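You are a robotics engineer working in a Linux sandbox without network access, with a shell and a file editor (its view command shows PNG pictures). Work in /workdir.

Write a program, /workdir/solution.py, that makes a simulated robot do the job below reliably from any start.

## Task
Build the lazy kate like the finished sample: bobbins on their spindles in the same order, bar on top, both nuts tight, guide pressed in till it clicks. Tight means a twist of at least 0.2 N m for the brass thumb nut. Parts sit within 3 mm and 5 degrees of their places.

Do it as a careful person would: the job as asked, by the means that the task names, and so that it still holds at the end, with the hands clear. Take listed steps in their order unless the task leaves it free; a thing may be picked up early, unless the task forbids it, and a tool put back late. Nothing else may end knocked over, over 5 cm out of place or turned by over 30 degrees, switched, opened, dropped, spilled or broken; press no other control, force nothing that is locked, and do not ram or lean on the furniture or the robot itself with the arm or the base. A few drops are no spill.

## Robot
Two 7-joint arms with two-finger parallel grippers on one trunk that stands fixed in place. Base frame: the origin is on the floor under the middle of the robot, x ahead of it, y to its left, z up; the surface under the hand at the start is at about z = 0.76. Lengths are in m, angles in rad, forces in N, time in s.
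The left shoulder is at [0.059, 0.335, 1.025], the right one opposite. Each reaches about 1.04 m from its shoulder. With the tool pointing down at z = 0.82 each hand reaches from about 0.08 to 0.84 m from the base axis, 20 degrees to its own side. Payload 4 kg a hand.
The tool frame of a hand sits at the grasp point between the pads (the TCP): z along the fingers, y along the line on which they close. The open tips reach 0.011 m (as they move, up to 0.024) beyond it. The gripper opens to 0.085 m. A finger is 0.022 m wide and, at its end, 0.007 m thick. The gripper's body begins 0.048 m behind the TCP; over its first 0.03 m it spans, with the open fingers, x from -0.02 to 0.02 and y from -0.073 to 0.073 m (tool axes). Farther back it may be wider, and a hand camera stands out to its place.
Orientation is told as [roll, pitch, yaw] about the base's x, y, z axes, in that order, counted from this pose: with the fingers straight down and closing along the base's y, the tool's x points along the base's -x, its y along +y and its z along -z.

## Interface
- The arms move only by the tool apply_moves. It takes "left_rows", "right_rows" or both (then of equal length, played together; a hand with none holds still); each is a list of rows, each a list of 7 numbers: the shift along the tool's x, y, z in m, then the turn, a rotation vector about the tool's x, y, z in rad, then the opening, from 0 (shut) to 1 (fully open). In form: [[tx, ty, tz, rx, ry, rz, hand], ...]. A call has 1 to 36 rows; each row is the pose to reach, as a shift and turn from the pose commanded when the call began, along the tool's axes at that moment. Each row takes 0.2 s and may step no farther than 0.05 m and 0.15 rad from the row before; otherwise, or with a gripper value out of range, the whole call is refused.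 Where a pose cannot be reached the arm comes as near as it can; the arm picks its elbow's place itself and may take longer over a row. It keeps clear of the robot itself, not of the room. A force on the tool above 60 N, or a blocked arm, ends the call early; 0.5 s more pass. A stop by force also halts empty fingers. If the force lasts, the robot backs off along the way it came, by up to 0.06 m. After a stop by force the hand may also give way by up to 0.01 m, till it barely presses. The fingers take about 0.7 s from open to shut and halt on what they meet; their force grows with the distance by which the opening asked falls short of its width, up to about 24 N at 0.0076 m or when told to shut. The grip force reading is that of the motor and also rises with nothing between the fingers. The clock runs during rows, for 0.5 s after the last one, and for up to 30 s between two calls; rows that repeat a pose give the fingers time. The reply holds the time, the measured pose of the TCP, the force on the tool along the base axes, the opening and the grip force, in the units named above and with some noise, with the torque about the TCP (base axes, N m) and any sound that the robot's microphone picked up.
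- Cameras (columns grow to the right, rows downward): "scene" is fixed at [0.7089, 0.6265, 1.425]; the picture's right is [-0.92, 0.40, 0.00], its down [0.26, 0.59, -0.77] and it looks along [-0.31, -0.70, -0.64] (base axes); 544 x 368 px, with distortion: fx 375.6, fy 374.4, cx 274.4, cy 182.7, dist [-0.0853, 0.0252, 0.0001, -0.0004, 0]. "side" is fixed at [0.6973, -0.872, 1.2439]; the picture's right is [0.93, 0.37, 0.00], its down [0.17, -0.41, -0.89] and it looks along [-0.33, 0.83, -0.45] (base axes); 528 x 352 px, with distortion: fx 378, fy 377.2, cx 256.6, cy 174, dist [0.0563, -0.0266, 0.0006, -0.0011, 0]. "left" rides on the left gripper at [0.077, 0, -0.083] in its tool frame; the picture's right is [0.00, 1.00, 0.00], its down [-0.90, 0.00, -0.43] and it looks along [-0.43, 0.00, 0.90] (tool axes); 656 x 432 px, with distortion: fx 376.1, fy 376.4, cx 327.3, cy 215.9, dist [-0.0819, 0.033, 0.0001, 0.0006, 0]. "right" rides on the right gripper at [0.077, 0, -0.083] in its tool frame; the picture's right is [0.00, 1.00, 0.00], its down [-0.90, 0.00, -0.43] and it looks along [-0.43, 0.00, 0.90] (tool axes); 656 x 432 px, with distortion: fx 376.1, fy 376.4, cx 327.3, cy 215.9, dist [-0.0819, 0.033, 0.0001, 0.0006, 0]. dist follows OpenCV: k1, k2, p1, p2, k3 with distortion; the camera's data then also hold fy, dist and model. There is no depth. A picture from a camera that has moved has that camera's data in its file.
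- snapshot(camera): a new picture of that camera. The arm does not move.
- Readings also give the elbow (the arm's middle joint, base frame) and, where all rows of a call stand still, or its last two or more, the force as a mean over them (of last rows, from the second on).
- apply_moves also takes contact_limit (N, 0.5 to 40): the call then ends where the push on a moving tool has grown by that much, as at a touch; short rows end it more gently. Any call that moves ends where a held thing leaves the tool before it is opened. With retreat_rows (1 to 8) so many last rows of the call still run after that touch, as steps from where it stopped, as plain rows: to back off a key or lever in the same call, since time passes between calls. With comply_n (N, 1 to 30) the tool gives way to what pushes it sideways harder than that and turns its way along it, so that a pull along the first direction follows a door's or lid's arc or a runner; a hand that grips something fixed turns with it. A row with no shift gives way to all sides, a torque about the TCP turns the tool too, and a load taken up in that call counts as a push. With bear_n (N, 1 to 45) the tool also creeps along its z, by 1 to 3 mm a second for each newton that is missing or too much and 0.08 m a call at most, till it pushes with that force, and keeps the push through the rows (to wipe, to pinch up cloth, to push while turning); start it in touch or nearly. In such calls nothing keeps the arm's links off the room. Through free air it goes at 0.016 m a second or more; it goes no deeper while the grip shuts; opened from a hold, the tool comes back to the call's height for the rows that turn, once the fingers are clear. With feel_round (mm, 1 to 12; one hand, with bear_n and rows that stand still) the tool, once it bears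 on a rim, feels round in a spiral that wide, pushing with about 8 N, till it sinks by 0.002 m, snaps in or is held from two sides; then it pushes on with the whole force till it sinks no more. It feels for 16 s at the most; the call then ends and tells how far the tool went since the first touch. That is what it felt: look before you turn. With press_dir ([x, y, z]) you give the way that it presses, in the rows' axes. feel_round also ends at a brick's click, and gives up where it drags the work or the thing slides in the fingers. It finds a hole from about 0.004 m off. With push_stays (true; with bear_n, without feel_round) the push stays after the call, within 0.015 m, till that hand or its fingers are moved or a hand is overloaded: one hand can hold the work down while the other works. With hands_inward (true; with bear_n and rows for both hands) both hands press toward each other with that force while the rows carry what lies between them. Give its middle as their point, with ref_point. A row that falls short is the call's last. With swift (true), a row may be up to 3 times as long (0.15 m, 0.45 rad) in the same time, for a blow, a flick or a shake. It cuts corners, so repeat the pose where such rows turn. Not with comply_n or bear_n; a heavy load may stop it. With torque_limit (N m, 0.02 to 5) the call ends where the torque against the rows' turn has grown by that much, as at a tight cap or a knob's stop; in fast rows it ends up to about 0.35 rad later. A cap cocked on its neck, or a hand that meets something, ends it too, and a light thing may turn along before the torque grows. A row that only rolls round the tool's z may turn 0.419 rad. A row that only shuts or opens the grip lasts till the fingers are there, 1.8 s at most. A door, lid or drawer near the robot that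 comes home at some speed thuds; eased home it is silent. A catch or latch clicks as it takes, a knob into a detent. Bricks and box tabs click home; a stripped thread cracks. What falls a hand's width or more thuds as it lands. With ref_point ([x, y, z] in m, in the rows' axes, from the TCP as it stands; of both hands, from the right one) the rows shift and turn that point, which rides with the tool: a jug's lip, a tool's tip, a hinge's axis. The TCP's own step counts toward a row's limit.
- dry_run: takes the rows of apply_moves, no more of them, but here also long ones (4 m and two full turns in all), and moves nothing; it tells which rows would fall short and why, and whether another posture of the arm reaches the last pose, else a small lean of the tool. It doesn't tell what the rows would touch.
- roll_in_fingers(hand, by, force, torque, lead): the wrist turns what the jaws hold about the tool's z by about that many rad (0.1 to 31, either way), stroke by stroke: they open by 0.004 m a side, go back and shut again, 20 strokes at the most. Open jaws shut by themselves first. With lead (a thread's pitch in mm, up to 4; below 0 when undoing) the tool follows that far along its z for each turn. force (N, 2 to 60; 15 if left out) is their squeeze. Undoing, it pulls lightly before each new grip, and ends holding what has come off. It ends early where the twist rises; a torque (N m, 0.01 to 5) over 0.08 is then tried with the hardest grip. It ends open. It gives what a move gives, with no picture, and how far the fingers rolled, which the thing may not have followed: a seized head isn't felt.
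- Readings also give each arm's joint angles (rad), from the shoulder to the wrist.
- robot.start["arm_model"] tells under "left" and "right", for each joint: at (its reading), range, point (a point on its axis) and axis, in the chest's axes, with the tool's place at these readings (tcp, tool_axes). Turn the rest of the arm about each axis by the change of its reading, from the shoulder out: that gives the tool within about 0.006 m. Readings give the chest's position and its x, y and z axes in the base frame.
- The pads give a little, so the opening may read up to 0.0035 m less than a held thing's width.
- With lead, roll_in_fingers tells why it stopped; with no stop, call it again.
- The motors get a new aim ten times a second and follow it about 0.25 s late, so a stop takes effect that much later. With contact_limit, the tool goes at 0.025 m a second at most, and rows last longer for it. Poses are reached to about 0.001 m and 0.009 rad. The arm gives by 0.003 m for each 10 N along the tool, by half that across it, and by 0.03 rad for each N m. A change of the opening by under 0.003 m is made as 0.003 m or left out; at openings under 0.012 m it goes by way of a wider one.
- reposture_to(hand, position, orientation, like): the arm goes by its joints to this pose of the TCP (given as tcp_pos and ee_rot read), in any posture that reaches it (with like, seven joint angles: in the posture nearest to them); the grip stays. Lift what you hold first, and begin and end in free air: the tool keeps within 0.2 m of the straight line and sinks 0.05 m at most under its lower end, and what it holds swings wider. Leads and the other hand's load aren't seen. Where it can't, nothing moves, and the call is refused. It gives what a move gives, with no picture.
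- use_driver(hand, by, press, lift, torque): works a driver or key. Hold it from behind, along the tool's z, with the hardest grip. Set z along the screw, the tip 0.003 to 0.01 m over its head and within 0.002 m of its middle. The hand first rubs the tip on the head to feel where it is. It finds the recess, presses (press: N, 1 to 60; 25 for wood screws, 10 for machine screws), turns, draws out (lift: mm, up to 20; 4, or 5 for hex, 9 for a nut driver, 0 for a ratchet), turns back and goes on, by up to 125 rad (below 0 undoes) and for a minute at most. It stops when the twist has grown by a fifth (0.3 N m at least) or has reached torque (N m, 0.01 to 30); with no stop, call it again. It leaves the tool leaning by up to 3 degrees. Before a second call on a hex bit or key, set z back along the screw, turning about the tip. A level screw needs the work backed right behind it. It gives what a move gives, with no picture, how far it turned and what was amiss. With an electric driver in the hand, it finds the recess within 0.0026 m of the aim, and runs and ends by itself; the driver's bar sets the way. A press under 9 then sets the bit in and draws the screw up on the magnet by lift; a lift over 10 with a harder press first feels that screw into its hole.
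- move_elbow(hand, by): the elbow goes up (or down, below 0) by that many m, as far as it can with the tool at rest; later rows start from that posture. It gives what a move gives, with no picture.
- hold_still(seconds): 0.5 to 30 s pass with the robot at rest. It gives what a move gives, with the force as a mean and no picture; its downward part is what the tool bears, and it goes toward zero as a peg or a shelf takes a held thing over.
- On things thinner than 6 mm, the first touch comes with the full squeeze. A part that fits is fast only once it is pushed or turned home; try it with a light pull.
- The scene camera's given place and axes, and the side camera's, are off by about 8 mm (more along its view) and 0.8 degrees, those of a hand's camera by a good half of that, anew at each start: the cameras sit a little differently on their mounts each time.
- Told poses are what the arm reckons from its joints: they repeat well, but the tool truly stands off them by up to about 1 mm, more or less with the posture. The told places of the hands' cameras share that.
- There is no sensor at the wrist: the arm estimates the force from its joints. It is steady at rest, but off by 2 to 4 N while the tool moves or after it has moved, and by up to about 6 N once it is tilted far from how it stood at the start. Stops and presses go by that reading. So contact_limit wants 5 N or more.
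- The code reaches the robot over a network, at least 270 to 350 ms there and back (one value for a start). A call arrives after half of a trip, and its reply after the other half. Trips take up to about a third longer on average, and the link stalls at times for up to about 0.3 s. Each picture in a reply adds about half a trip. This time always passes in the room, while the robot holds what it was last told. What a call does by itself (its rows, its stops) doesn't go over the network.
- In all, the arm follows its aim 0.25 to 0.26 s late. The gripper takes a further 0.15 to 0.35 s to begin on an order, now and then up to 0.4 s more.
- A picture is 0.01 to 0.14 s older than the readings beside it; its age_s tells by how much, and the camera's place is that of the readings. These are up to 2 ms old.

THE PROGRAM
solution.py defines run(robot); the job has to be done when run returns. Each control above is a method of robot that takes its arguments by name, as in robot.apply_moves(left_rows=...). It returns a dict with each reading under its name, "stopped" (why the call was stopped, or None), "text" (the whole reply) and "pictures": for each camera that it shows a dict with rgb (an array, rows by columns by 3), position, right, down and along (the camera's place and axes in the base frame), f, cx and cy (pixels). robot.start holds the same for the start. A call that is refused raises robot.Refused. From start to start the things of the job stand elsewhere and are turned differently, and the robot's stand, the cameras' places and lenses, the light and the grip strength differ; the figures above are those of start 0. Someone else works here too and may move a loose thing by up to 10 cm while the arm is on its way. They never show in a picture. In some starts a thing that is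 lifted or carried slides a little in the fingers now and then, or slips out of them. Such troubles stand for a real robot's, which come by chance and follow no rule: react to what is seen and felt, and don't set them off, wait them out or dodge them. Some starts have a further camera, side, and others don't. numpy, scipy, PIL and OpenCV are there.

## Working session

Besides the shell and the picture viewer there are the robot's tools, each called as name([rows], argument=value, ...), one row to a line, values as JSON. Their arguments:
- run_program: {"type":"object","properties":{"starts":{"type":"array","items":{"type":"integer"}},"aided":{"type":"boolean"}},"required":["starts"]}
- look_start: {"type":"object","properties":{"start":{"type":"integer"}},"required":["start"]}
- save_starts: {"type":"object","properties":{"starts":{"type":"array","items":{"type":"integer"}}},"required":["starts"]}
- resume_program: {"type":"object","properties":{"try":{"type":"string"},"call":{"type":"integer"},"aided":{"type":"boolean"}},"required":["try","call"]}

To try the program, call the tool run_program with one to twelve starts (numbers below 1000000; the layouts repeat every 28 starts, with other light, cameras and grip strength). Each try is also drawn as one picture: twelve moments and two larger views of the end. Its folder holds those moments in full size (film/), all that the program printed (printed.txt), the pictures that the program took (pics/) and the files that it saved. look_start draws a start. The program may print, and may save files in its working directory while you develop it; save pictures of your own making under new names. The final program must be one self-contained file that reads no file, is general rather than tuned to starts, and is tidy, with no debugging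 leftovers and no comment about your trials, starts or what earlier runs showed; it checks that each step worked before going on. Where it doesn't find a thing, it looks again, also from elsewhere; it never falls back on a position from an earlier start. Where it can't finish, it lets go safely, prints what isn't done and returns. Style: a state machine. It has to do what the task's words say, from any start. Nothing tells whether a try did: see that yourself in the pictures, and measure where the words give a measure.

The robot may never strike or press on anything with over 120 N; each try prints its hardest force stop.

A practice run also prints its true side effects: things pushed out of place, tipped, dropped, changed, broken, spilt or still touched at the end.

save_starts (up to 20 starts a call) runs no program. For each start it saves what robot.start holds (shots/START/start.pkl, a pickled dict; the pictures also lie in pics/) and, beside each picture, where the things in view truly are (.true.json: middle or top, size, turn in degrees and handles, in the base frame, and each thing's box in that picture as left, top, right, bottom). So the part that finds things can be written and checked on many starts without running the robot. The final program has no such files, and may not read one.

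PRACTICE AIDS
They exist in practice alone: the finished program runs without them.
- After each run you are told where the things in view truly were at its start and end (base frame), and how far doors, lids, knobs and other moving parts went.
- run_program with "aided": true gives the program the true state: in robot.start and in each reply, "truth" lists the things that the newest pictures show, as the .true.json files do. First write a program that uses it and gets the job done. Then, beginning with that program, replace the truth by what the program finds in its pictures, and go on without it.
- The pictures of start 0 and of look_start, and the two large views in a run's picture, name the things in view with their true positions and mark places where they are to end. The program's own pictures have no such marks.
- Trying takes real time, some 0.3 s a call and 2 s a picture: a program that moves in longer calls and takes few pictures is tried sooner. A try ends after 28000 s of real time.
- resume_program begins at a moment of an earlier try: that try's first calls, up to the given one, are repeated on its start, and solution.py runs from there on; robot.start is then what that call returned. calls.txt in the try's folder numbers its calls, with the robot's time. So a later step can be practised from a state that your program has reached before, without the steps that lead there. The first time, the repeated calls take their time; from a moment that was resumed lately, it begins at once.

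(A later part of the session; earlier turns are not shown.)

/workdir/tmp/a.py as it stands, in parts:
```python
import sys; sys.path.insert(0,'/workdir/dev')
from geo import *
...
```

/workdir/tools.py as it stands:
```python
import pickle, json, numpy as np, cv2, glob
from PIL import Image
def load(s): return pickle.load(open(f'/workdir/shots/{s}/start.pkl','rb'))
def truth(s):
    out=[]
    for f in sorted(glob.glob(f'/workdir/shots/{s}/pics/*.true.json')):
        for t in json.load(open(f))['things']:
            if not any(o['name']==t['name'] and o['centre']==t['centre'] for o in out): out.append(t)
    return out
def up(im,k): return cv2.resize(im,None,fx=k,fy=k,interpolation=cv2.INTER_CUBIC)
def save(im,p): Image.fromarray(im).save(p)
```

```bash
cd /workdir; cut -c1-900 runs/005_start0/printed.txt | sed 's/ w 0.0852.*//'
```

```text
right go [ 0.6 -0.2  1. ] 0.75 | t 1.7 [0.6001, -0.1999, 1.0004] [0.0, -0.497, 0.202] F [0.3, 0.6, -0.9] M [-0.05, -0.01, -0.08]
right [0, 0, 0, 0, 0, 0] 1 {} | t 2.8 [0.5998, -0.2, 1.0004] [0.0, -0.501, 0.201] F [-0.2, 1.2, -1.0] M [-0.15, -0.06, -0.12]
right [0, 0, 0, 0, 0, 0] 1 {} | t 3.9 [0.5999, -0.2, 1.0003] [0.0, -0.501, 0.201] F [-0.3, 1.2, -1.0] M [-0.14, -0.05, -0.09]
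right [0, 0, 0, 0, 0, 0] 1 {} | t 4.9 [0.5999, -0.2, 1.0004] [0.0, -0.501, 0.201] F [-0.3, 1.2, -1.1] M [-0.16, -0.07, -0.1]
right hold | t 7.8 [0.5999, -0.2, 1.0004] [0.0, -0.501, 0.201] F [-0.3, 1.2, -1.0] M [-0.15, -0.06, -0.09]
right [0, 0.0003, 0, 0, 0, 0] 1 {} | t 8.8 [0.5999, -0.2, 1.0004] [0.0, -0.501, 0.201] F [-0.4, 1.2, -1.0] M [-0.15, -0.06, -0.11]
right [0, 0.0003, 0, 0, 0, 0] 1 {} | t 9.8 [0.5999, -0.2, 1.0004] [0.0, -0.501, 0.201] F [-0.3, 1.2, -1.1] M [-0.14, -0.06, -0.1]
right [0, 0.0003, 0, 0, 0, 0] 1 {} | t 10.9 [0.5999, -0.2, 1.0004] [0.0, -0.501, 0.201] F [-0.3, 1.2, -1.1] M [-0.14, -0.07, -0.11]
right [0, 0.0003, 0, 0, 0, 0] 1 {} | t 11.9 [0.6003, -0.1987, 1.0006] [0.0, -0.501, 0.201] F [-0.6, 1.5, -0.9] M [-0.21, -0.1, -0.12]
right [0, 0.0003, 0, 0, 0, 0] 1 {} | t 13.1 [0.6003, -0.1987, 1.0006] [0.0, -0.501, 0.201] F [-0.6, 1.6, -1.0] M [-0.22, -0.12, -0.13]
right [0, 0.0003, 0, 0, 0, 0] 1 {} | t 14.2 [0.5992, -0.1983, 1.0005] [0.0, -0.501, 0.201] F [-0.7, 1.6, -0.6] M [-0.19, -0.11, -0.15]
right [0, -0.0003, 0, 0, 0, 0] 1 {} | t 15.2 [0.5993, -0.1984, 1.0005] [0.0, -0.501, 0.201] F [-0.7, 1.6, -0.6] M [-0.18, -0.11, -0.15]
right [0, -0.0003, 0, 0, 0, 0] 1 {} | t 16.2 [0.6003, -0.1988, 1.0007] [0.0, -0.501, 0.201] F [-1.2, 1.6, 0.2] M [-0.25, -0.1, -0.14]
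right [0, -0.0003, 0, 0, 0, 0] 1 {} | t 17.3 [0.6002, -0.1988, 1.0005] [0.0, -0.501, 0.201] F [-1.2, 1.6, 0.3] M [-0.25, -0.08, -0.13]
right [0, -0.0003, 0, 0, 0, 0] 1 {} | t 18.3 [0.5997, -0.1999, 1.0004] [0.0, -0.501, 0.201] F [-1.3, 1.5, 0.2] M [-0.22, -0.06, -0.17]
right [0, -0.0003, 0, 0, 0, 0] 1 {} | t 19.4 [0.5998, -0.1999, 1.0006] [0.0, -0.501, 0.201] F [-1.3, 1.4, 0.2] M [-0.2, -0.05, -0.16]
right [0, -0.0003, 0, 0, 0, 0] 1 {} | t 20.4 [0.5998, -0.1999, 1.0006] [0.0, -0.501, 0.201] F [-1.3, 1.5, 0.2] M [-0.22, -0.06, -0.16]
right [0, 0.01, 0, 0, 0, 0] 1 {} | t 21.4 [0.598, -0.1906, 1.0006] [0.0, -0.501, 0.199] F [0.0, -0.1, -0.8] M [-0.01, -0.05, 0.02]
right [0, -0.01, 0, 0, 0, 0] 1 {} | t 22.5 [0.5997, -0.2, 0.9998] [0.0, -0.501, 0.202] F [-0.4, 1.6, -0.7] M [-0.18, -0.09, -0.25]
right [0, 0.01, 0, 0, 0, 0] 1 {} | t 23.6 [0.598, -0.1905, 1.0001] [0.0, -0.501, 0.201] F [-0.1, 1.9, -0.2] M [-0.32, -0.11, -0.26]
right [0, -0.01, 0, 0, 0, 0] 1 {} | t 24.6 [0.5998, -0.1995, 1.0006] [0.002, -0.501, 0.201] F [-0.8, 2.9, -1.1] M [-0.47, -0.06, -0.37]
right [0, 0.01, 0, 0, 0, 0] 1 {} | t 25.7 [0.5982, -0.1905, 1.0003] [0.0, -0.501, 0.201] F [-0.5, 2.0, -1.5] M [-0.32, -0.32, -0.18]
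right [0, -0.01, 0, 0, 0, 0] 1 {} | t 26.7 [0.6001, -0.2, 1.0008] [0.0, -0.501, 0.201] F [-0.9, 1.5, -1.5] M [-0.33, -0.31, -0.16]
right [0, 0.01, 0, 0, 0, 0] 4 {} | t 28.4 [0.5976, -0.1908, 1.0005] [0.0, -0.501, 0.201] F [0.0, 1.1, -1.4] M [-0.22, -0.51, -0.22]
right [0, -0.01, 0, 0, 0, 0] 4 {} | t 30.0 [0.5999, -0.2003, 0.9997] [0.0, -0.501, 0.201] F [-1.9, 1.9, -1.0] M [-0.27, -0.48, -0.16]
right [0, 0.01, 0, 0, 0, 0] 4 {} | t 31.6 [0.5974, -0.1901, 1.0] [0.0, -0.501, 0.201] F [-0.4, 0.8, 0.9] M [-0.05, -0.11, -0.21]
right [0, -0.01, 0, 0, 0, 0] 4 {} | t 33.3 [0.5999, -0.2003, 1.0] [0.0, -0.501, 0.201] F [-0.7, 1.3, -0.3] M [-0.07, -0.1, -0.23]
right [0, 0.01, 0, 0, 0, 0] 4 {} | t 35.0 [0.5978, -0.1907, 0.9999] [0.0, -0.501, 0.201] F [-1.1, 0.3, 0.2] M [0.03, -0.18, -0.11]
right [0, -0.01, 0, 0, 0, 0] 4 {} | t 36.6 [0.6001, -0.2004, 1.0002] [0.0, -0.501, 0.201] F [-1.2, 1.9, -0.9] M [-0.23, -0.31, -0.17]
right [0, 0.01, 0, 0, 0, 0] 1 {'contact_limit': 8} | t 37.9 [0.5982, -0.1904, 1.0004] [0.0, -0.501, 0.201] F [-1.2, 1.2, -0.2] M [-0.07, -0.27, -0.13]
right [0, -0.01, 0, 0, 0, 0] 1 {'contact_limit': 8} | t 39.1 [0.5995, -0.2002, 1.0005] [0.002, -0.501, 0.201] F [-0.8, 0.0, 0.4] M [0.07, -0.13, -0.17]
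right [0, 0.01, 0, 0, 0, 0] 1 {'contact_limit': 8} | t 40.4 [0.5979, -0.1904, 0.9996] [0.0, -0.501, 0.201] F [-1.1, 1.0, 0.3] M [0.0, -0.36, -0.03]
right [0, -0.01, 0, 0, 0, 0] 1 {'contact_limit': 8} | t 41.6 [0.5991, -0.1998, 0.9996] [0.002, -0.501, 0.201] F [0.0, 1.1, -0.7] M [-0.13, -0.06, 0.06]
right [0, 0.01, 0, 0, 0, 0] 1 {'contact_limit': 8} | t 42.9 [0.5979, -0.1898, 1.0006] [0.0, -0.501, 0.201] F [-1.0, 1.3, -0.4] M [-0.19, -0.38, -0.11]
right [0, -0.01, 0, 0, 0, 0] 1 {'contact_limit': 8} | t 44.3 [0.6004, -0.2, 1.0003] [0.0, -0.501, 0.201] F [0.0, 2.0, 0.1] M [-0.35, -0.03, -0.06]
right [0, 0.01, 0, 0, 0, 0] 10 {} | t 47.1 [0.5976, -0.1908, 1.0001] [0.0, -0.501, 0.201] F [-0.2, 1.6, 0.5] M [-0.2, -0.24, -0.13]
right [0, -0.01, 0, 0, 0, 0] 10 {} | t 50.0 [0.6007, -0.1998, 1.0002] [0.0, -0.501, 0.201] F [-1.6, 0.3, 0.0] M [-0.09, -0.22, -0.07]
right [0, 0.01, 0, 0, 0, 0] 10 {} | t 52.9 [0.5976, -0.1907, 1.0003] [0.0, -0.501, 0.201] F [-0.2, 0.4, -0.4] M [-0.04, -0.22, -0.02]
right [0, -0.01, 0, 0, 0, 0] 10 {} | t 55.7 [0.5997, -0.2005, 1.0002] [0.0, -0.501, 0.201] F [-1.3, 1.5, -1.1] M [-0.25, -0.3, -0.13]
{'stopped': None, 'text': 'right hand would fall short: row 3 (row 3: joint 4 at its end (1 is at the shoulder); short by 0.244 m and 0.96 rad; no clear posture reaches the last pose from here)', 'right hand would fall short': 'row 3 (row 3: joint 4 at its end (1 is at the shoulder); short by 0.244 m and 0.96 rad; no clear posture reaches the last pose from here)', 'pictures': {}}
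{'stopped': None, 'text': 'every row is in reach', 'every row is in reach': '', 'pictures': {}}
```

```bash
cd /workdir; cat > dev/p1_core.py <<'E'
"""Builds the lazy kate: spindles, bobbins, top bar, thumb nuts and thread guide."""
import itertools
from collections import namedtuple

import cv2
import numpy as np
from scipy.optimize import least_squares
from scipy.spatial.transform import Rotation

# ---------------------------------------------------------------- dimensions (m)

TABLE = 0.760
BOARD_TOP = TABLE + 0.030
POST_TOP = TABLE + 0.138
STUD_TOP = TABLE + 0.164
STAND_TOP = TABLE + 0.032
PITCH = 0.068
STUD_SPAN = 0.115
GUIDE_AHEAD = 0.058
SPINDLE_LENGTH, SPINDLE_RADIUS = 0.148, 0.005
BOBBIN_LENGTH, BOBBIN_RADIUS = 0.098, 0.026
GUIDE_LENGTH, GUIDE_RADIUS = 0.056, 0.0095
NUT_HEIGHT, NUT_RADIUS = 0.016, 0.0135
BAR_SIZE = np.array([0.026, 0.260, 0.014])

UP = np.array([0.0, 0.0, 1.0])
FULL_OPENING = 0.085
UPPER_ARM, FOREARM, WRIST_TO_TCP = 0.4207, 0.3145, 0.3095

Pose = namedtuple("Pose", "p R")


class StepFailed(Exception):
    """A step did not have the effect that it should have."""


class Dropped(StepFailed):
    """The held part has left the fingers."""


# ---------------------------------------------------------------- geometry

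def unit(v):
    return v / np.linalg.norm(v, axis=-1, keepdims=True)


def wrap(angle):
    return (angle + np.pi) % (2 * np.pi) - np.pi


def turn(vector):
    return Rotation.from_rotvec(vector).as_matrix()


def turn_of(R):
    return Rotation.from_matrix(R).as_rotvec()


def heading(angle):
    return np.array([np.cos(angle), np.sin(angle), 0.0])


def bearing(v):
    return float(np.arctan2(v[1], v[0]))


def at_height(p, z):
    return np.array([p[0], p[1], z])


def tool_axes(azimuth, tilt):
    """Fingers pointing down and, by tilt, towards azimuth; jaws level, camera on the upper side."""
    ahead = heading(azimuth)
    x = np.cos(tilt) * ahead + np.sin(tilt) * UP
    z = np.sin(tilt) * ahead - np.cos(tilt) * UP
    return np.column_stack([x, np.cross(z, x), z])


def shifted(pose, shift):
    return Pose(pose.p + shift, pose.R)


def turned_about(pose, point, vector):
    R = turn(vector)
    return Pose(point + R @ (pose.p - point), R @ pose.R)


def between(a, b, step, angle_step):
    """Poses after a up to b, evenly spaced."""
    w = turn_of(b.R @ a.R.T)
    n = max(1, int(np.ceil(max(np.linalg.norm(b.p - a.p) / step, np.linalg.norm(w) / angle_step))))
    return [Pose(a.p + (b.p - a.p) * k / n, turn(w * k / n) @ a.R) for k in range(1, n + 1)]


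def along_route(route, step, angle_step):
    return [pose for a, b in zip(route, route[1:]) for pose in between(a, b, step, angle_step)]


# ---------------------------------------------------------------- arms

class Arm:
    """One arm: its readings, the pose last commanded, and moves in base coordinates."""

    def __init__(self, robot, name):
        self.robot, self.name = robot, name
        self.side = 1.0 if name == "left" else -1.0
        start = robot.start
        self.shoulder = np.array(start["chest position"]) + [0.06, 0.335 * self.side, 0.0]
        self.reading = start
        self.aim = self.pose
        self.opening = self.width
        self.mount_error = np.zeros(6)

    @property
    def pose(self):
        R = Rotation.from_euler("xyz", self.reading[self.name + "_ee_rot"]).as_matrix()
        return Pose(np.array(self.reading[self.name + "_tcp_pos"]), R @ np.diag([-1.0, 1.0, -1.0]))

    @property
    def width(self):
        return self.reading[self.name + "_gripper_width"]

    @property
    def force(self):
        return np.array(self.reading[self.name + "_contact_force"])

    @property
    def moment(self):
        return np.array(self.reading[self.name + "_moment"])

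    def rows(self, poses):
        hand = float(np.clip(self.opening / FULL_OPENING, 0.0, 1.0))
        p, R = self.aim
        return [[*map(float, R.T @ (q.p - p)), *map(float, turn_of(R.T @ q.R)), hand] for q in poses]

    def play(self, poses, **options):
        """Runs one row for each pose; returns why it stopped, or None."""
        for i in range(0, len(poses), 36):
            chunk = poses[i:i + 36]
            self.reading = self.robot.apply_moves(**{self.name + "_rows": self.rows(chunk)}, **options)
            stopped = self.reading["stopped"]
            astray = np.linalg.norm(self.pose.p - chunk[-1].p) > 0.008 or \
                np.linalg.norm(turn_of(self.pose.R @ chunk[-1].R.T)) > 0.04
            self.aim = self.pose if stopped or astray or "bear_n" in options else chunk[-1]
            if stopped or (astray and "bear_n" not in options):
                return stopped or "fell short"
        return None

    def move(self, *route, step=0.04, angle_step=0.14, rest=0, **options):
        poses = along_route([self.aim, *route], step, angle_step)
        return self.play(poses + [poses[-1]] * rest, **options)

    def grip(self, opening):
        self.opening = opening
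        return self.play([self.aim, self.aim])

    def can_follow(self, route):
        reply = self.robot.dry_run(**{self.name + "_rows": self.rows(route)})
        return "fall short" not in reply["text"]

    def posture(self, pose):
        """Reach and wrist angles for this pose with the elbow straight up."""
        to_wrist = pose.p - WRIST_TO_TCP * pose.R[:, 2] - self.shoulder
        reach = np.linalg.norm(to_wrist)
        line = to_wrist / reach
        hinge = unit(np.cross(UP, line))
        cosine = (reach ** 2 + FOREARM ** 2 - UPPER_ARM ** 2) / (2 * reach * FOREARM)
        forearm = turn(hinge * np.arccos(np.clip(cosine, -1.0, 1.0))) @ line
        y, z = pose.R[:, 1], pose.R[:, 2]
        wrist_axis = unit(np.cross(forearm, z) + 1e-9 * hinge)
        roll = np.arctan2(np.cross(hinge, wrist_axis) @ forearm, hinge @ wrist_axis)
        bend = np.arccos(np.clip(forearm @ z, -1.0, 1.0))
        spin = np.arctan2(np.cross(wrist_axis, -y) @ z, -wrist_axis @ y)
        return reach, roll, bend, spin
E
cat > dev/exp1.py <<'E'
import pickle
LOG=[0]
def say(arm,*a):
    L=arm.reading;h=arm.name
    print(*a,'|',h,'t',L['t'],L[h+'_tcp_pos'],'aim-meas',((arm.aim.p-arm.pose.p)*1000).round(1).tolist(),'F',L[h+'_contact_force'],'M',L[h+'_moment'],'w',L[h+'_gripper_width'],L[h+'_grasp_force'],'q',L[h+'_joint angles'],L['stopped'],{k:v for k,v in L.items() if not k.startswith(('left','right','chest')) and k not in('t','text','truth','pictures','stopped')})
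def snap(arm,name='',cam=None):
    cam=cam or arm.name
    o=arm.robot.snapshot(camera=cam)
    pickle.dump(dict(pic=dict(o['pictures'][cam]),cam=cam,truth=o.get('truth'),read={k:v for k,v in arm.reading.items() if k!='pictures'}),open(f'snap{LOG[0]:03d}_{cam}_{name}.pkl','wb')); LOG[0]+=1
    return o.get('truth')
def near(T,name,p):
    c=[t for t in T if name in t['name']]
    if not c: return None
    t=min(c,key=lambda t:np.linalg.norm(np.array(t['centre'])-p)); return t
def show(T,name,p):
    t=near(T,name,p); print('    TRUE',name,t and (t['centre'],t['yaw'],t['tilt'],t['foot_top_z']))
def flip(arm):
    s=arm.side
    arm.move(Pose(np.array([0.45,0.3*s,1.08]),tool_axes(np.pi,0)))
    arm.move(Pose(np.array([0.47,0.3*s,1.08]),tool_axes(-s*np.pi/2,0)),Pose(np.array([0.52,0.3*s,1.08]),tool_axes(-s*0.5,0.4))); say(arm,'flip')
E
cat > tmp/run.py <<'E'
def run(robot):
    L,Rr=Arm(robot,'left'),Arm(robot,'right')
    T=robot.start['truth']
    flip(L); flip(Rr)
    Rr.move(Pose(np.array([0.40,-0.45,1.1]),tool_axes(0.5,0.1)))
    base=np.array([0.6352,-0.06,0])
    tilt=np.radians(30)
    sp=sorted([np.array(t['centre']) for t in T if t['name']=='wooden spindle'],key=lambda p:p[1])
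    for i,s in enumerate(sp):
        g=Pose(at_height(s,0.914-0.028),tool_axes(-0.3,tilt))
        L.opening=0.03
        L.move(Pose(at_height(L.aim.p,1.06),L.aim.R),Pose(at_height(g.p,1.04),g.R),shifted(g,UP*0.07)); say(L,'above'); snap(L,'above')
        L.move(g,contact_limit=8); say(L,'down')
        L.grip(0); say(L,'grip'); snap(L,'gripped')
        L.move(shifted(g,UP*0.035),step=0.01); say(L,'lift')
        h=base+[0,PITCH*(i-1),0]+np.array([[0,0,0],[0.001,0.001,0],[0.0025,0,0]][i])
        R=tool_axes(-0.5,tilt)
        L.move(Pose(at_height(g.p,1.06),g.R)); say(L,'up'); show(snap(L,'lifted'),'wooden spindle',L.pose.p-UP*0.046)
        L.move(Pose(at_height(h,1.06),R),Pose(at_height(h,BOARD_TOP+0.12+0.004),R)); say(L,'over'); show(snap(L,'over'),'wooden spindle',L.pose.p-UP*0.046)
        L.move(Pose(at_height(h,BOARD_TOP+0.12-0.035),R),step=0.003,contact_limit=6); say(L,'insert'); show(snap(L,'in'),'wooden spindle',L.pose.p-UP*0.046)
        L.move(shifted(L.aim,-UP*0.02),step=0.002,contact_limit=12); say(L,'insert2'); show(snap(L,'in'),'wooden spindle',L.pose.p-UP*0.046)
        L.grip(0.03); say(L,'open')
        L.move(shifted(L.aim,UP*0.07)); show(snap(L,'released'),'wooden spindle',at_height(h,0.84))
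    for i,c in enumerate(['blue','yellow','red']):
        s=np.array(near(T,c,base)['centre'])
        g=Pose(at_height(s,0.858-0.012 if i==1 else 0.858-0.03),tool_axes(-1.5 if i==0 else -1.0 if i==1 else -0.6,tilt))
        dz=g.p[2]-TABLE
        L.opening=0.075
        L.move(Pose(at_height(L.aim.p,1.04),L.aim.R),Pose(at_height(g.p,1.04),g.R),shifted(g,UP*0.09)); say(L,'above'); snap(L,'above')
        L.move(g,contact_limit=8); say(L,'down')
        L.grip(0); say(L,'grip'); snap(L,'gripped')
        h=base+[0,PITCH*(i-1),0]
        R=tool_axes(-1.1,tilt)
        L.move(Pose(at_height(g.p,0.94+dz),g.R)); say(L,'up'); show(snap(L,'lifted'),c,L.pose.p)
        L.move(Pose(at_height(h,0.94+dz),R),Pose(at_height(h,0.925+dz),R)); say(L,'over'); show(snap(L,'over'),c,L.pose.p)
        L.move(Pose(at_height(h,0.89+dz),R),step=0.003,contact_limit=6); say(L,'insert')
        L.move(Pose(at_height(h,0.78+dz),R),contact_limit=6); say(L,'insert2'); show(snap(L,'in'),c,L.pose.p)
        L.grip(0.058); say(L,'open')
        L.move(shifted(L.aim,UP*0.12),contact_limit=8); TT=snap(L,'released'); show(TT,c,at_height(h,0.84));show(TT,'wooden spindle',at_height(h,0.84))
    L.move(Pose(at_height(L.aim.p,1.05),L.aim.R),Pose(np.array([0.52,0.35,1.08]),tool_axes(-0.5,0.4)))
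E
cat dev/p1_core.py dev/exp1.py tmp/run.py > solution.py
```

```text
(no output)
```

run_program(starts=[0], aided=true)

```text
start 0: the program ran to its end; ended at 217 s after 104 calls; force stops 0; side effects: none; picture: runs/006_start0/film.png
truly, at the start (base frame, m): wooden spindle middle [0.628, 0.303, 0.84], turned -73.0 degrees; red bobbin middle [0.496, 0.077, 0.809], turned 10.0 degrees; wooden spindle middle [0.642, 0.255, 0.84], turned -73.0 degrees; yellow bobbin middle [0.484, 0.208, 0.809], turned -56.0 degrees; wooden spindle middle [0.657, 0.207, 0.84], turned -73.0 degrees; blue bobbin middle [0.468, 0.305, 0.809], turned -171.0 degrees; top bar middle [0.484, -0.348, 0.767], turned -90.0 degrees; brass thumb nut middle [0.513, -0.178, 0.768], turned -10.0 degrees; brass thumb nut middle [0.462, -0.038, 0.768], turned -155.0 degrees; white thread guide middle [0.564, 0.222, 0.788], turned -47.0 degrees; lazy kate base middle [0.613, -0.06, 0.842], turned -90.0 degrees; finished sample kate middle [0.633, -0.365, 0.854], turned -90.0 degrees; spindle stand middle [0.65, 0.231, 0.776], turned -73.0 degrees
truly, at the end (base frame, m): wooden spindle middle [0.635, 0.008, 0.843], turned -79.0 degrees; red bobbin middle [0.635, 0.008, 0.838], turned -20.0 degrees; wooden spindle middle [0.635, -0.06, 0.843], turned -83.0 degrees; yellow bobbin middle [0.635, -0.06, 0.838], turned -57.0 degrees; wooden spindle middle [0.567, 0.159, 0.765], turned 72.0 degrees; blue bobbin middle [0.635, -0.129, 0.838], turned -147.0 degrees; top bar middle [0.484, -0.348, 0.767], turned -90.0 degrees; brass thumb nut middle [0.513, -0.178, 0.768], turned -10.0 degrees; brass thumb nut middle [0.462, -0.038, 0.768], turned -155.0 degrees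; white thread guide middle [0.564, 0.222, 0.788], turned -47.0 degrees; spindle stand middle [0.649, 0.231, 0.776], turned -73.0 degrees; finished sample kate middle [0.633, -0.365, 0.854], turned -90.0 degrees
truly, parts that move: ball winder crank turns from 0 (shut) to 360 (open) degrees: 0 at the start, 0 to 0 on the way, 0 at the end
, 0.838], -57.0, 0, [0.789, 0.887])
open | left t 175.6 [0.6351, -0.0598, 0.8754] aim-meas [0.2, -0.2, 0.0] F [0.4, -0.1, 0.8] M [0.18, 0.09, 0.02] w 0.0585 0.1 q [0.236, 0.852, -0.431, 1.344, 0.035, 0.562, 0.611] None {}
    TRUE yellow ([0.635, -0.06, 0.838], -57.0, 0, [0.789, 0.887])
    TRUE wooden spindle ([0.635, -0.06, 0.843], -83.0, 0, [0.769, 0.917])
above | left t 184.9 [0.4958, 0.0775, 0.9181] aim-meas [0.2, -0.5, -0.1] F [1.4, 2.4, 1.2] M [-0.13, 0.33, -0.15] w 0.0753 0.0 q [0.318, 0.354, -0.215, 2.065, 0.103, 0.211, 0.005] None {}
down | left t 189.9 [0.4964, 0.0772, 0.8282] aim-meas [-0.4, -0.2, -0.2] F [1.9, 0.2, -0.3] M [0.01, 0.18, 0.03] w 0.0753 0.0 q [0.419, 0.557, -0.093, 2.161, 0.122, -0.094, -0.01] None {}
grip | left t 192.1 [0.4959, 0.0772, 0.8277] aim-meas [0.1, -0.2, 0.3] F [1.8, 0.0, 0.0] M [0.03, 0.19, 0.04] w 0.0516 20.8 q [0.421, 0.559, -0.089, 2.162, 0.122, -0.094, -0.01] None {}
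up | left t 194.6 [0.4956, 0.0782, 1.0086] aim-meas [0.4, -1.2, -0.6] F [1.4, -0.2, -1.9] M [0.06, 0.05, 0.06] w 0.0516 21.1 q [0.236, 0.208, -0.298, 1.908, 0.03, 0.517, 0.065] None {}
    TRUE red ([0.496, 0.078, 0.99], 10.0, 0, [0.941, 1.039])
over | left t 197.0 [0.6358, 0.0089, 0.9921] aim-meas [-0.6, -0.9, 0.9] F [0.5, 0.5, -0.3] M [0.08, 0.14, 0.07] w 0.0513 20.7 q [0.049, 0.684, -0.553, 1.29, 0.023, 0.826, 0.674] None {}
    TRUE red ([0.636, 0.009, 0.974], -19.0, 0, [0.925, 1.023])
insert | left t 200.8 [0.635, 0.0083, 0.9578] aim-meas [0.2, -0.3, 0.2] F [1.4, 0.4, -0.7] M [-0.02, 0.21, 0.0] w 0.0513 20.9 q [0.049, 0.717, -0.546, 1.349, 0.03, 0.737, 0.682] None {}
insert2 | left t 205.0 [0.6347, 0.0064, 0.8861] aim-meas [0.0, 0.0, 0.0] F [1.9, -3.2, -0.3] M [0.37, 0.13, -0.02] w 0.0513 21.3 q [0.059, 0.808, -0.525, 1.435, 0.052, 0.572, 0.705] stopped in row 3 (left hand): the force on the tool changed by as much as was asked; the commanded pose now lies on the row's line, as far along as the tool got {'stopped in row 3 (left hand)': "the force on the tool changed by as much as was asked; the commanded pose now lies on the row's line, as far along as the tool got"}
    TRUE red ([0.635, 0.007, 0.868], -19.0, 0, [0.818, 0.917])
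open | left t 207.2 [0.6345, 0.0061, 0.8868] aim-meas [0.2, 0.3, -0.7] F [2.4, -4.8, 1.4] M [0.42, 0.36, -0.05] w 0.0576 0.1 q [0.056, 0.805, -0.527, 1.443, 0.051, 0.56, 0.705] None {}
    TRUE red ([0.635, 0.008, 0.838], -20.0, 0, [0.789, 0.887])
    TRUE wooden spindle ([0.635, 0.008, 0.843], -79.0, 0, [0.769, 0.917])
```

```bash
cd /workdir; cut -c1-420 runs/006_start0/printed.txt | sed 's/ M \[[^]]*\]//; s/, /,/g'
```

```text
flip | left t 6.5 [0.5201,0.3006,1.0792] aim-meas [-0.1,-0.6,0.8] F [0.4,0.0,-0.3] w 0.0852 0.0 q [-0.166,0.124,-0.098,1.698,-0.234,0.991,0.663] None {}
flip | right t 13.6 [0.5201,-0.3003,1.0803] aim-meas [-0.1,0.3,-0.3] F [-1.1,0.9,-1.2] w 0.0852 0.1 q [-0.26,0.129,-0.202,1.695,-0.223,0.99,0.656] None {}
above | left t 18.3 [0.6575,0.207,0.9563] aim-meas [-0.5,0.0,-0.3] F [1.9,0.4,-0.2] w 0.0297 0.0 q [0.12,0.483,-0.068,1.67,-0.075,0.473,0.19] None {}
down | left t 22.4 [0.6568,0.2068,0.8852] aim-meas [0.2,0.2,0.8] F [0.9,0.2,-0.9] w 0.0297 0.2 q [0.112,0.592,-0.082,1.761,-0.079,0.278,0.208] None {}
grip | left t 24.3 [0.6567,0.2068,0.8866] aim-meas [0.3,0.2,-0.6] F [0.9,-0.4,-0.9] w 0.0096 23.6 q [0.112,0.588,-0.082,1.759,-0.079,0.281,0.206] None {}
lift | left t 26.4 [0.6565,0.2069,0.9205] aim-meas [0.5,0.1,0.5] F [1.5,-0.6,-1.0] w 0.0096 23.7 q [0.115,0.534,-0.075,1.721,-0.077,0.375,0.197] None {}
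up | left t 28.1 [0.6569,0.2067,1.0599] aim-meas [0.1,0.3,0.1] F [2.1,-0.1,-1.9] w 0.0096 23.7 q [0.127,0.377,-0.058,1.478,-0.061,0.768,0.161] None {}
    TRUE wooden spindle ([0.657,0.207,1.013],-73.0,0,[0.939,1.087])
over | left t 30.6 [0.6443,0.0018,1.0598] aim-meas [0.0,0.0,0.0] F [0.9,1.2,1.2] w 0.0 19.3 q [0.522,0.52,-0.03,1.248,0.103,0.86,-0.173] stopped in row 6 (left hand): the held thing left the tool; the commanded pose is now the measured one {'heard': 'thud','stopped in row 6 (left hand)': 'the held thing left the tool; the commanded pose is now the measured one'}
    TRUE wooden spindle ([0.567,0.158,0.765],-109.0,90,[0.759,0.771])
insert | left t 48.9 [0.6346,-0.1279,0.8752] aim-meas [0.6,-0.1,-0.2] F [1.0,1.2,-1.7] w 0.0 19.4 q [0.733,0.84,0.031,1.272,0.169,0.524,-0.342] None {}
    TRUE wooden spindle ([0.568,0.16,0.765],72.0,90,[0.758,0.772])
insert2 | left t 52.5 [0.6348,-0.1285,0.8551] aim-meas [0.4,0.5,-0.1] F [0.8,-0.1,-0.3] w 0.0 19.2 q [0.737,0.867,0.038,1.288,0.173,0.48,-0.351] None {}
    TRUE wooden spindle ([0.568,0.16,0.765],72.0,90,[0.758,0.772])
open | left t 54.7 [0.6347,-0.1283,0.8544] aim-meas [0.5,0.3,0.6] F [0.8,-0.1,-0.7] w 0.03 0.0 q [0.737,0.867,0.04,1.288,0.173,0.478,-0.351] None {}
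    TRUE wooden spindle ([0.568,0.16,0.765],72.0,90,[0.758,0.772])
above | left t 61.0 [0.6414,0.2549,0.9559] aim-meas [0.6,0.1,0.1] F [1.2,-1.1,-1.2] w 0.03 0.1 q [-0.019,0.443,-0.117,1.747,-0.147,0.447,0.346] None {}
down | left t 65.2 [0.6414,0.2551,0.8859] aim-meas [0.6,-0.1,0.1] F [3.1,0.3,-0.2] w 0.03 0.1 q [-0.042,0.559,-0.15,1.836,-0.155,0.244,0.379] None {}
grip | left t 67.0 [0.6413,0.255,0.8859] aim-meas [0.7,0.0,0.1] F [2.9,0.1,-0.2] w 0.0096 23.2 q [-0.042,0.559,-0.152,1.836,-0.157,0.244,0.379] None {}
lift | left t 69.2 [0.6417,0.2546,0.9215] aim-meas [0.3,0.4,-0.5] F [0.7,-0.4,-1.0] w 0.0096 24.4 q [-0.03,0.497,-0.134,1.796,-0.15,0.346,0.36] None {}
up | left t 70.8 [0.6421,0.2553,1.0604] aim-meas [-0.1,-0.3,-0.4] F [1.5,0.8,-2.1] w 0.0096 23.7 q [-0.005,0.332,-0.096,1.545,-0.115,0.761,0.29] None {}
    TRUE wooden spindle ([0.64,0.256,1.014],-73.0,2,[0.94,1.089])
over | left t 74.8 [0.636,-0.059,0.914] aim-meas [0.2,0.0,0.0] F [2.5,-0.1,-1.1] w 0.0096 24.1 q [0.602,0.707,-0.031,1.408,0.168,0.513,-0.244] None {}
    TRUE wooden spindle ([0.635,-0.058,0.868],-84.0,2,[0.794,0.943])
insert | left t 77.3 [0.6359,-0.0588,0.9061] aim-meas [0.0,0.0,0.0] F [0.2,0.1,0.9] w 0.0096 23.6 q [0.602,0.716,-0.03,1.421,0.166,0.492,-0.248] stopped in row 6 (left hand): the force on the tool changed by as much as was asked; the commanded pose now lies on the row's line,as far along as the tool got {'stopped in row 6 (left hand)': "the force on the tool changed by as much as wa
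    TRUE wooden spindle ([0.634,-0.058,0.86],-84.0,2,[0.786,0.935])
insert2 | left t 80.9 [0.6354,-0.0594,0.8887] aim-meas [0.5,0.6,-2.6] F [0.5,-1.6,3.9] w 0.0096 23.7 q [0.6,0.738,-0.028,1.438,0.168,0.449,-0.251] None {}
    TRUE wooden spindle ([0.634,-0.059,0.843],-84.0,2,[0.769,0.917])
open | left t 83.5 [0.6355,-0.059,0.8887] aim-meas [0.4,0.2,-2.6] F [2.1,-0.3,-1.1] w 0.0303 0.1 q [0.597,0.738,-0.031,1.44,0.164,0.449,-0.25] None {}
    TRUE wooden spindle ([0.635,-0.06,0.843],-83.0,0,[0.769,0.917])
above | left t 89.3 [0.6288,0.3025,0.9565] aim-meas [-0.8,0.5,-0.5] F [0.5,-0.5,-0.1] w 0.0303 0.1 q [-0.176,0.419,-0.178,1.792,-0.216,0.442,0.51] None {}
down | left t 93.5 [0.6282,0.303,0.8859] aim-meas [-0.2,0.0,0.1] F [1.4,1.0,-1.1] w 0.0303 0.0 q [-0.206,0.543,-0.225,1.883,-0.23,0.236,0.557] None {}
grip | left t 95.3 [0.6283,0.3029,0.8864] aim-meas [-0.3,0.1,-0.4] F [1.9,0.1,0.3] w 0.0096 23.7 q [-0.208,0.543,-0.227,1.881,-0.232,0.237,0.557] None {}
lift | left t 97.5 [0.6286,0.3034,0.9215] aim-meas [-0.6,-0.4,-0.5] F [1.0,-0.5,-1.5] w 0.0096 24.2 q [-0.194,0.476,-0.202,1.841,-0.222,0.34,0.532] None {}
up | left t 99.2 [0.6277,0.3031,1.0601] aim-meas [0.3,-0.1,-0.1] F [2.1,0.2,-1.7] w 0.0096 23.2 q [-0.157,0.3,-0.147,1.595,-0.173,0.756,0.428] None {}
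    TRUE wooden spindle ([0.624,0.305,1.014],-73.0,3,[0.94,1.088])
over | left t 103.1 [0.6381,0.0078,0.9138] aim-meas [-0.4,0.2,0.2] F [1.7,1.8,-0.8] w 0.0096 23.2 q [0.456,0.641,-0.087,1.55,0.141,0.429,-0.124] None {}
    TRUE wooden spindle ([0.635,0.01,0.868],-84.0,3,[0.793,0.942])
insert | left t 105.5 [0.6378,0.0076,0.9092] aim-meas [0.0,0.0,0.0] F [0.7,-0.3,0.1] w 0.0096 23.9 q [0.457,0.646,-0.084,1.557,0.143,0.415,-0.126] stopped in row 5 (left hand): the force on the tool changed by as much as was asked; the commanded pose now lies on the row's line,as far along as the tool got {'stopped in row 5 (left hand)': "the force on the tool changed by as much as w
    TRUE wooden spindle ([0.635,0.01,0.863],-84.0,3,[0.789,0.937])
insert2 | left t 108.4 [0.6379,0.0072,0.9083] aim-meas [0.0,0.0,0.0] F [1.0,-0.9,-1.1] w 0.0096 23.6 q [0.461,0.646,-0.08,1.564,0.145,0.403,-0.129] stopped in row 7 (left hand): the force on the tool changed by as much as was asked; the commanded pose now lies on the row's line,as far along as the tool got {'stopped in row 7 (left hand)': "the force on the tool changed by as much as w
    TRUE wooden spindle ([0.634,0.01,0.863],-84.0,2,[0.788,0.937])
open | left t 110.5 [0.6379,0.0079,0.9094] aim-meas [0.0,-0.7,-1.1] F [1.7,-0.5,1.8] w 0.0303 0.3 q [0.459,0.646,-0.084,1.555,0.143,0.421,-0.126] None {}
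    TRUE wooden spindle ([0.635,0.008,0.843],-79.0,0,[0.769,0.917])
above | left t 116.3 [0.4682,0.3055,0.9205] aim-meas [-0.2,-0.5,-2.5] F [0.4,-0.4,0.3] w 0.0756 0.1 q [-0.852,0.613,-0.801,1.824,-0.122,0.918,1.716] None {}
down | left t 121.3 [0.467,0.3065,0.8309] aim-meas [1.0,-1.5,-2.9] F [1.3,0.4,1.8] w 0.0756 0.1 q [-0.796,0.778,-0.724,1.915,-0.047,0.682,1.749] None {}
grip | left t 123.6 [0.467,0.3065,0.8307] aim-meas [1.0,-1.5,-2.7] F [1.0,0.9,2.2] w 0.0507 21.9 q [-0.796,0.778,-0.723,1.915,-0.047,0.682,1.749] None {}
up | left t 126.0 [0.4683,0.3058,1.0117] aim-meas [-0.3,-0.8,-3.7] F [1.4,0.5,-0.4] w 0.0507 22.3 q [-0.902,0.478,-0.864,1.676,-0.176,1.171,1.663] None {}
    TRUE blue ([0.469,0.303,0.99],-170.0,1,[0.941,1.039])
over | left t 130.1 [0.6349,-0.1277,0.9935] aim-meas [0.3,-0.3,-0.5] F [1.6,0.2,-1.9] w 0.0507 22.3 q [0.38,0.812,-0.422,0.993,0.075,0.923,0.459] None {}
    TRUE blue ([0.637,-0.129,0.972],-147.0,1,[0.923,1.022])
insert | left t 133.9 [0.6348,-0.1273,0.9576] aim-meas [0.4,-0.7,0.4] F [1.3,0.7,-0.8] w 0.0507 21.7 q [0.374,0.836,-0.421,1.063,0.079,0.831,0.468] None {}
insert2 | left t 139.2 [0.6345,-0.1273,0.8595] aim-meas [0.0,0.0,0.0] F [1.9,0.0,0.5] w 0.0507 22.1 q [0.368,0.939,-0.407,1.197,0.096,0.597,0.49] stopped in row 3 (left hand): the force on the tool changed by as much as was asked; the commanded pose now lies on the row's line,as far along as the tool got {'stopped in row 3 (left hand)': "the force on the tool changed by as much as w
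    TRUE blue ([0.636,-0.13,0.838],-147.0,0,[0.789,0.887])
open | left t 141.4 [0.6345,-0.1273,0.8595] aim-meas [0.0,0.0,0.0] F [1.8,-0.2,0.1] w 0.0579 0.1 q [0.367,0.939,-0.408,1.197,0.096,0.597,0.492] None {}
    TRUE blue ([0.635,-0.129,0.838],-147.0,0,[0.789,0.887])
    TRUE wooden spindle ([0.635,-0.06,0.843],-83.0,0,[0.769,0.917])
above | left t 151.5 [0.4824,0.2078,0.9361] aim-meas [1.6,0.2,-0.1] F [1.1,1.1,0.4] w 0.0747 0.1 q [-0.534,0.36,-0.642,2.065,-0.443,0.51,1.319] None {}
down | left t 156.5 [0.4833,0.2078,0.8459] aim-meas [0.7,0.2,0.1] F [1.0,1.1,0.0] w 0.0747 0.1 q [-0.511,0.604,-0.663,2.171,-0.428,0.187,1.405] None {}
grip | left t 158.6 [0.4831,0.2076,0.8462] aim-meas [0.9,0.4,-0.2] F [3.0,0.3,-1.4] w 0.0516 23.8 q [-0.503,0.599,-0.654,2.169,-0.428,0.192,1.398] None {}
up | left t 161.0 [0.4828,0.2079,1.0263] aim-meas [1.2,0.1,-0.3] F [1.7,-0.2,-0.9] w 0.0513 22.6 q [-0.567,0.197,-0.637,1.892,-0.419,0.822,1.204] None {}
    TRUE yellow ([0.484,0.208,0.988],-52.0,1,[0.939,1.038])
over | left t 164.2 [0.6355,-0.0603,1.0106] aim-meas [-0.3,0.3,0.4] F [0.5,0.4,-0.3] w 0.0513 23.1 q [0.246,0.712,-0.442,1.136,0.012,0.895,0.564] None {}
    TRUE yellow ([0.635,-0.06,0.973],-58.0,1,[0.924,1.023])
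insert | left t 168.0 [0.6344,-0.0595,0.9752] aim-meas [0.8,-0.5,0.8] F [0.7,0.9,1.0] w 0.0513 23.2 q [0.239,0.737,-0.44,1.208,0.016,0.803,0.576] None {}
insert2 | left t 173.4 [0.6353,-0.06,0.8754] aim-meas [0.0,0.0,0.0] F [0.0,1.9,1.3] w 0.0513 23.5 q [0.237,0.852,-0.429,1.344,0.035,0.559,0.611] stopped in row 3 (left hand): the force on the tool changed by as much as was asked; the commanded pose now lies on the row's line,as far along as the tool got {'stopped in row 3 (left hand)': "the force on the tool changed by as much as 
    TRUE yellow ([0.635,-0.06,0.838],-57.0,0,[0.789,0.887])
open | left t 175.6 [0.6351,-0.0598,0.8754] aim-meas [0.2,-0.2,0.0] F [0.4,-0.1,0.8] w 0.0585 0.1 q [0.236,0.852,-0.431,1.344,0.035,0.562,0.611] None {}
    TRUE yellow ([0.635,-0.06,0.838],-57.0,0,[0.789,0.887])
    TRUE wooden spindle ([0.635,-0.06,0.843],-83.0,0,[0.769,0.917])
above | left t 184.9 [0.4958,0.0775,0.9181] aim-meas [0.2,-0.5,-0.1] F [1.4,2.4,1.2] w 0.0753 0.0 q [0.318,0.354,-0.215,2.065,0.103,0.211,0.005] None {}
down | left t 189.9 [0.4964,0.0772,0.8282] aim-meas [-0.4,-0.2,-0.2] F [1.9,0.2,-0.3] w 0.0753 0.0 q [0.419,0.557,-0.093,2.161,0.122,-0.094,-0.01] None {}
grip | left t 192.1 [0.4959,0.0772,0.8277] aim-meas [0.1,-0.2,0.3] F [1.8,0.0,0.0] w 0.0516 20.8 q [0.421,0.559,-0.089,2.162,0.122,-0.094,-0.01] None {}
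up | left t 194.6 [0.4956,0.0782,1.0086] aim-meas [0.4,-1.2,-0.6] F [1.4,-0.2,-1.9] w 0.0516 21.1 q [0.236,0.208,-0.298,1.908,0.03,0.517,0.065] None {}
    TRUE red ([0.496,0.078,0.99],10.0,0,[0.941,1.039])
over | left t 197.0 [0.6358,0.0089,0.9921] aim-meas [-0.6,-0.9,0.9] F [0.5,0.5,-0.3] w 0.0513 20.7 q [0.049,0.684,-0.553,1.29,0.023,0.826,0.674] None {}
    TRUE red ([0.636,0.009,0.974],-19.0,0,[0.925,1.023])
insert | left t 200.8 [0.635,0.0083,0.9578] aim-meas [0.2,-0.3,0.2] F [1.4,0.4,-0.7] w 0.0513 20.9 q [0.049,0.717,-0.546,1.349,0.03,0.737,0.682] None {}
insert2 | left t 205.0 [0.6347,0.0064,0.8861] aim-meas [0.0,0.0,0.0] F [1.9,-3.2,-0.3] w 0.0513 21.3 q [0.059,0.808,-0.525,1.435,0.052,0.572,0.705] stopped in row 3 (left hand): the force on the tool changed by as much as was asked; the commanded pose now lies on the row's line,as far along as the tool got {'stopped in row 3 (left hand)': "the force on the tool changed by as much as
    TRUE red ([0.635,0.007,0.868],-19.0,0,[0.818,0.917])
open | left t 207.2 [0.6345,0.0061,0.8868] aim-meas [0.2,0.3,-0.7] F [2.4,-4.8,1.4] w 0.0576 0.1 q [0.056,0.805,-0.527,1.443,0.051,0.56,0.705] None {}
    TRUE red ([0.635,0.008,0.838],-20.0,0,[0.789,0.887])
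    TRUE wooden spindle ([0.635,0.008,0.843],-79.0,0,[0.769,0.917])
```

```bash
cd /workdir; cat > dev/mont.py <<'E'
import sys; sys.path.insert(0,'/workdir/dev')
from geo import *
import os
run=sys.argv[1]; idx=[int(a) for a in sys.argv[2].split(',')]; cols=int(sys.argv[3]) if len(sys.argv)>3 else 3
k=float(sys.argv[4]) if len(sys.argv)>4 else 0.8
ims=[]
for i in idx:
    f=glob.glob(f'/workdir/runs/{run}*/snap{i:03d}*.pkl')[0]; im=pickle.load(open(f,'rb'))['pic']['rgb']
    im=cv2.resize(im,(int(656*k),int(432*k)),interpolation=cv2.INTER_AREA if k<1 else cv2.INTER_CUBIC)
    ims.append(cv2.putText(im.copy(),os.path.basename(f)[4:-4],(5,18),0,0.55,(0,255,0),2))
while len(ims)%cols: ims.append(ims[0]*0)
save(np.vstack([np.hstack(ims[i:i+cols]) for i in range(0,len(ims),cols)]),'/workdir/tmp/m.png')
E
python3 dev/mont.py 006 7,8,9,10,12,17,21,23,27,29,30,31
```

```text
(no output)
```

View /workdir/tmp/m.png

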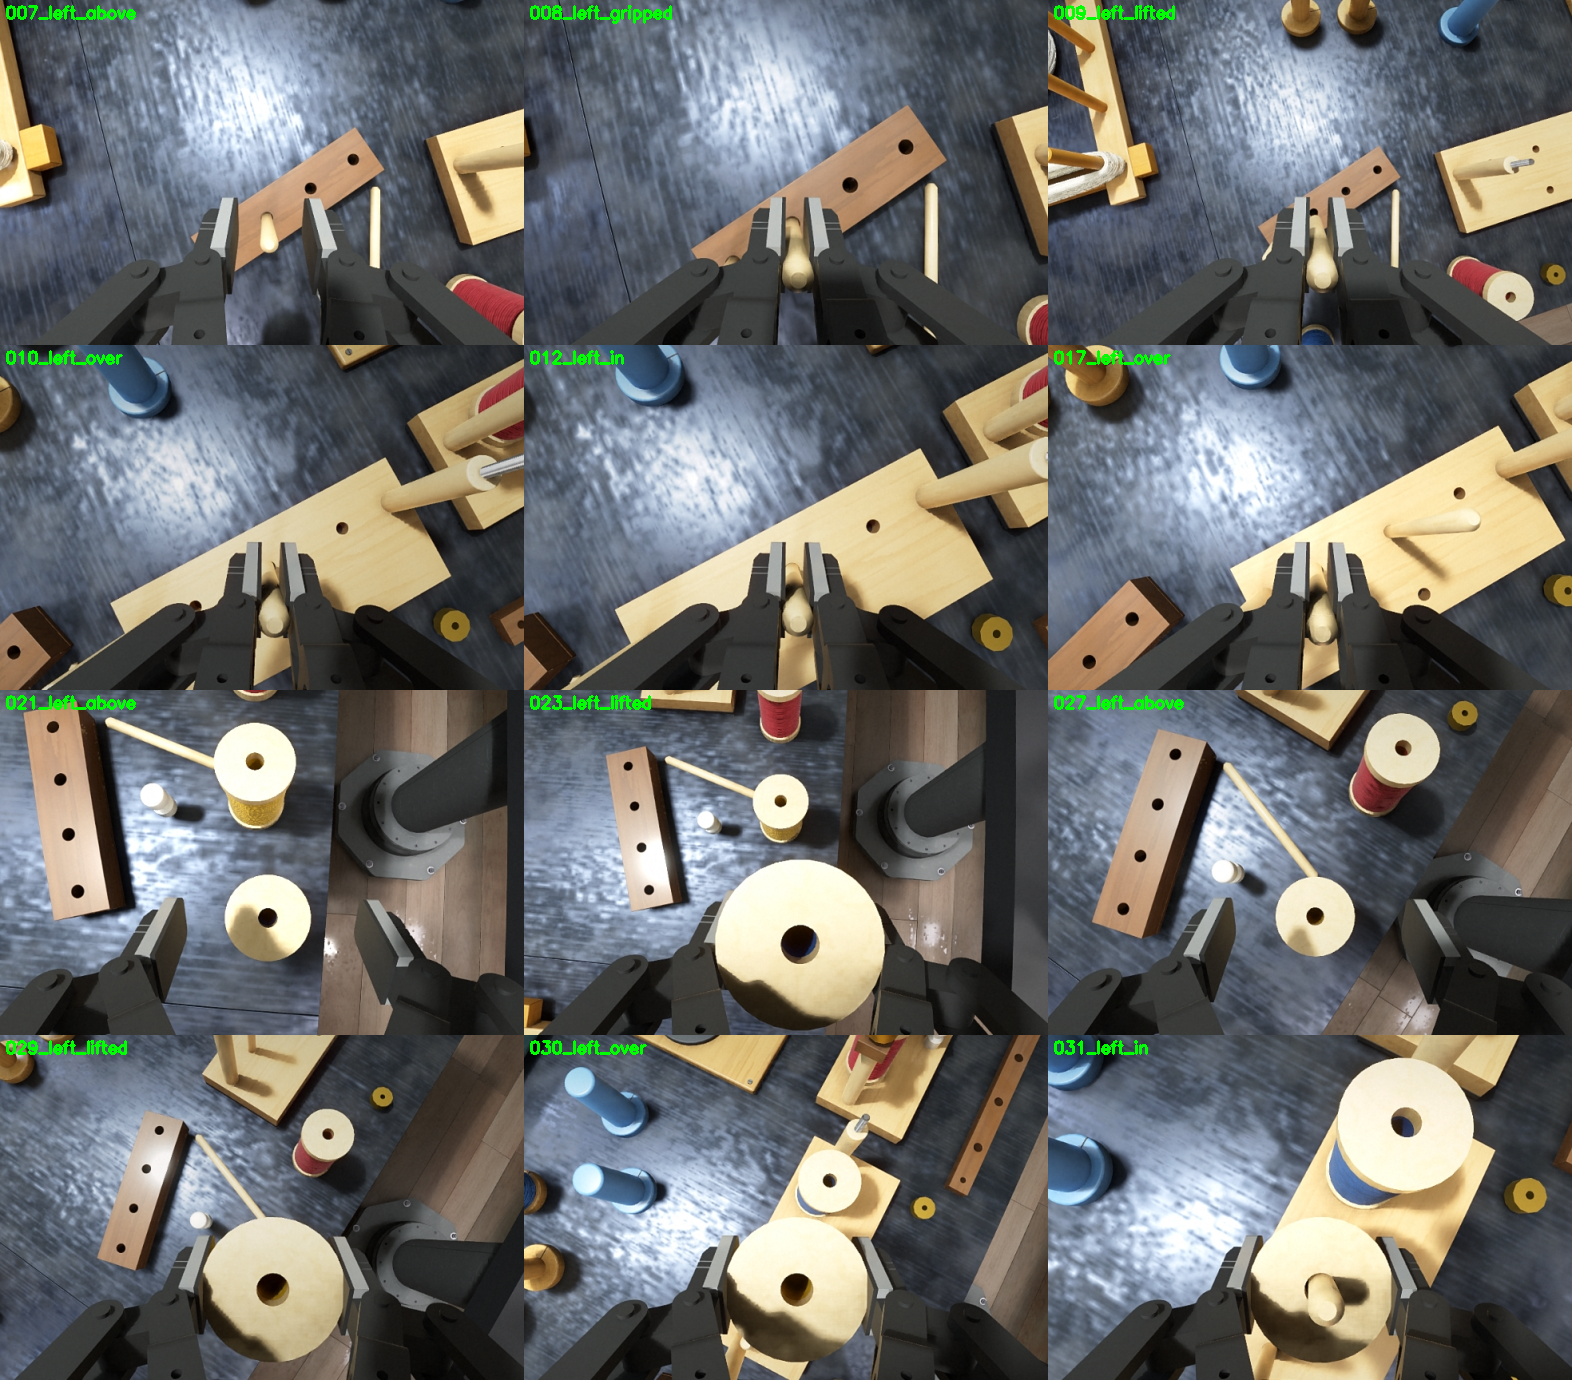

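```bash
cd /workdir; cp tmp/run.py tmp/run_a.py; cat >> tmp/run.py <<'E'
    print('PART2')
    part2(robot,L,Rr,T,base)
def part2(robot,L,Rr,T,base):
    A=Rr
    b=near(T,'top bar',base); s=np.array(b['centre']); tilt=np.radians(20)
    g=Pose(at_height(s,TABLE+0.029),tool_axes(np.pi/2,tilt)); g=shifted(g,np.array([0,-0.007,0]))
    A.opening=0.045
    A.move(Pose(at_height(g.p,1.0),g.R),shifted(g,UP*0.06)); say(A,'above'); snap(A,'above')
    A.move(g,contact_limit=8); say(A,'down')
    A.grip(0); say(A,'grip'); snap(A,'gripped')
    A.move(shifted(g,UP*0.19)); say(A,'up'); show(snap(A,'lifted'),'top bar',s)
    t=shifted(g,at_height(base-s,0.93-TABLE))
    A.move(shifted(t,UP*0.02),t);  say(A,'over'); show(snap(A,'over'),'top bar',s)
    A.move(shifted(t,-UP*0.04),step=0.003,contact_limit=6); say(A,'insert'); show(snap(A,'in'),'top bar',s)
    A.move(shifted(t,-UP*0.04),step=0.003,contact_limit=10); say(A,'insert2'); show(snap(A,'in'),'top bar',s)
    A.grip(0.045); A.move(shifted(A.aim,UP*0.07)); show(snap(A,'released'),'top bar',s)
E
cat dev/p1_core.py dev/exp1.py tmp/run.py > solution.py
```

```text
(no output)
```

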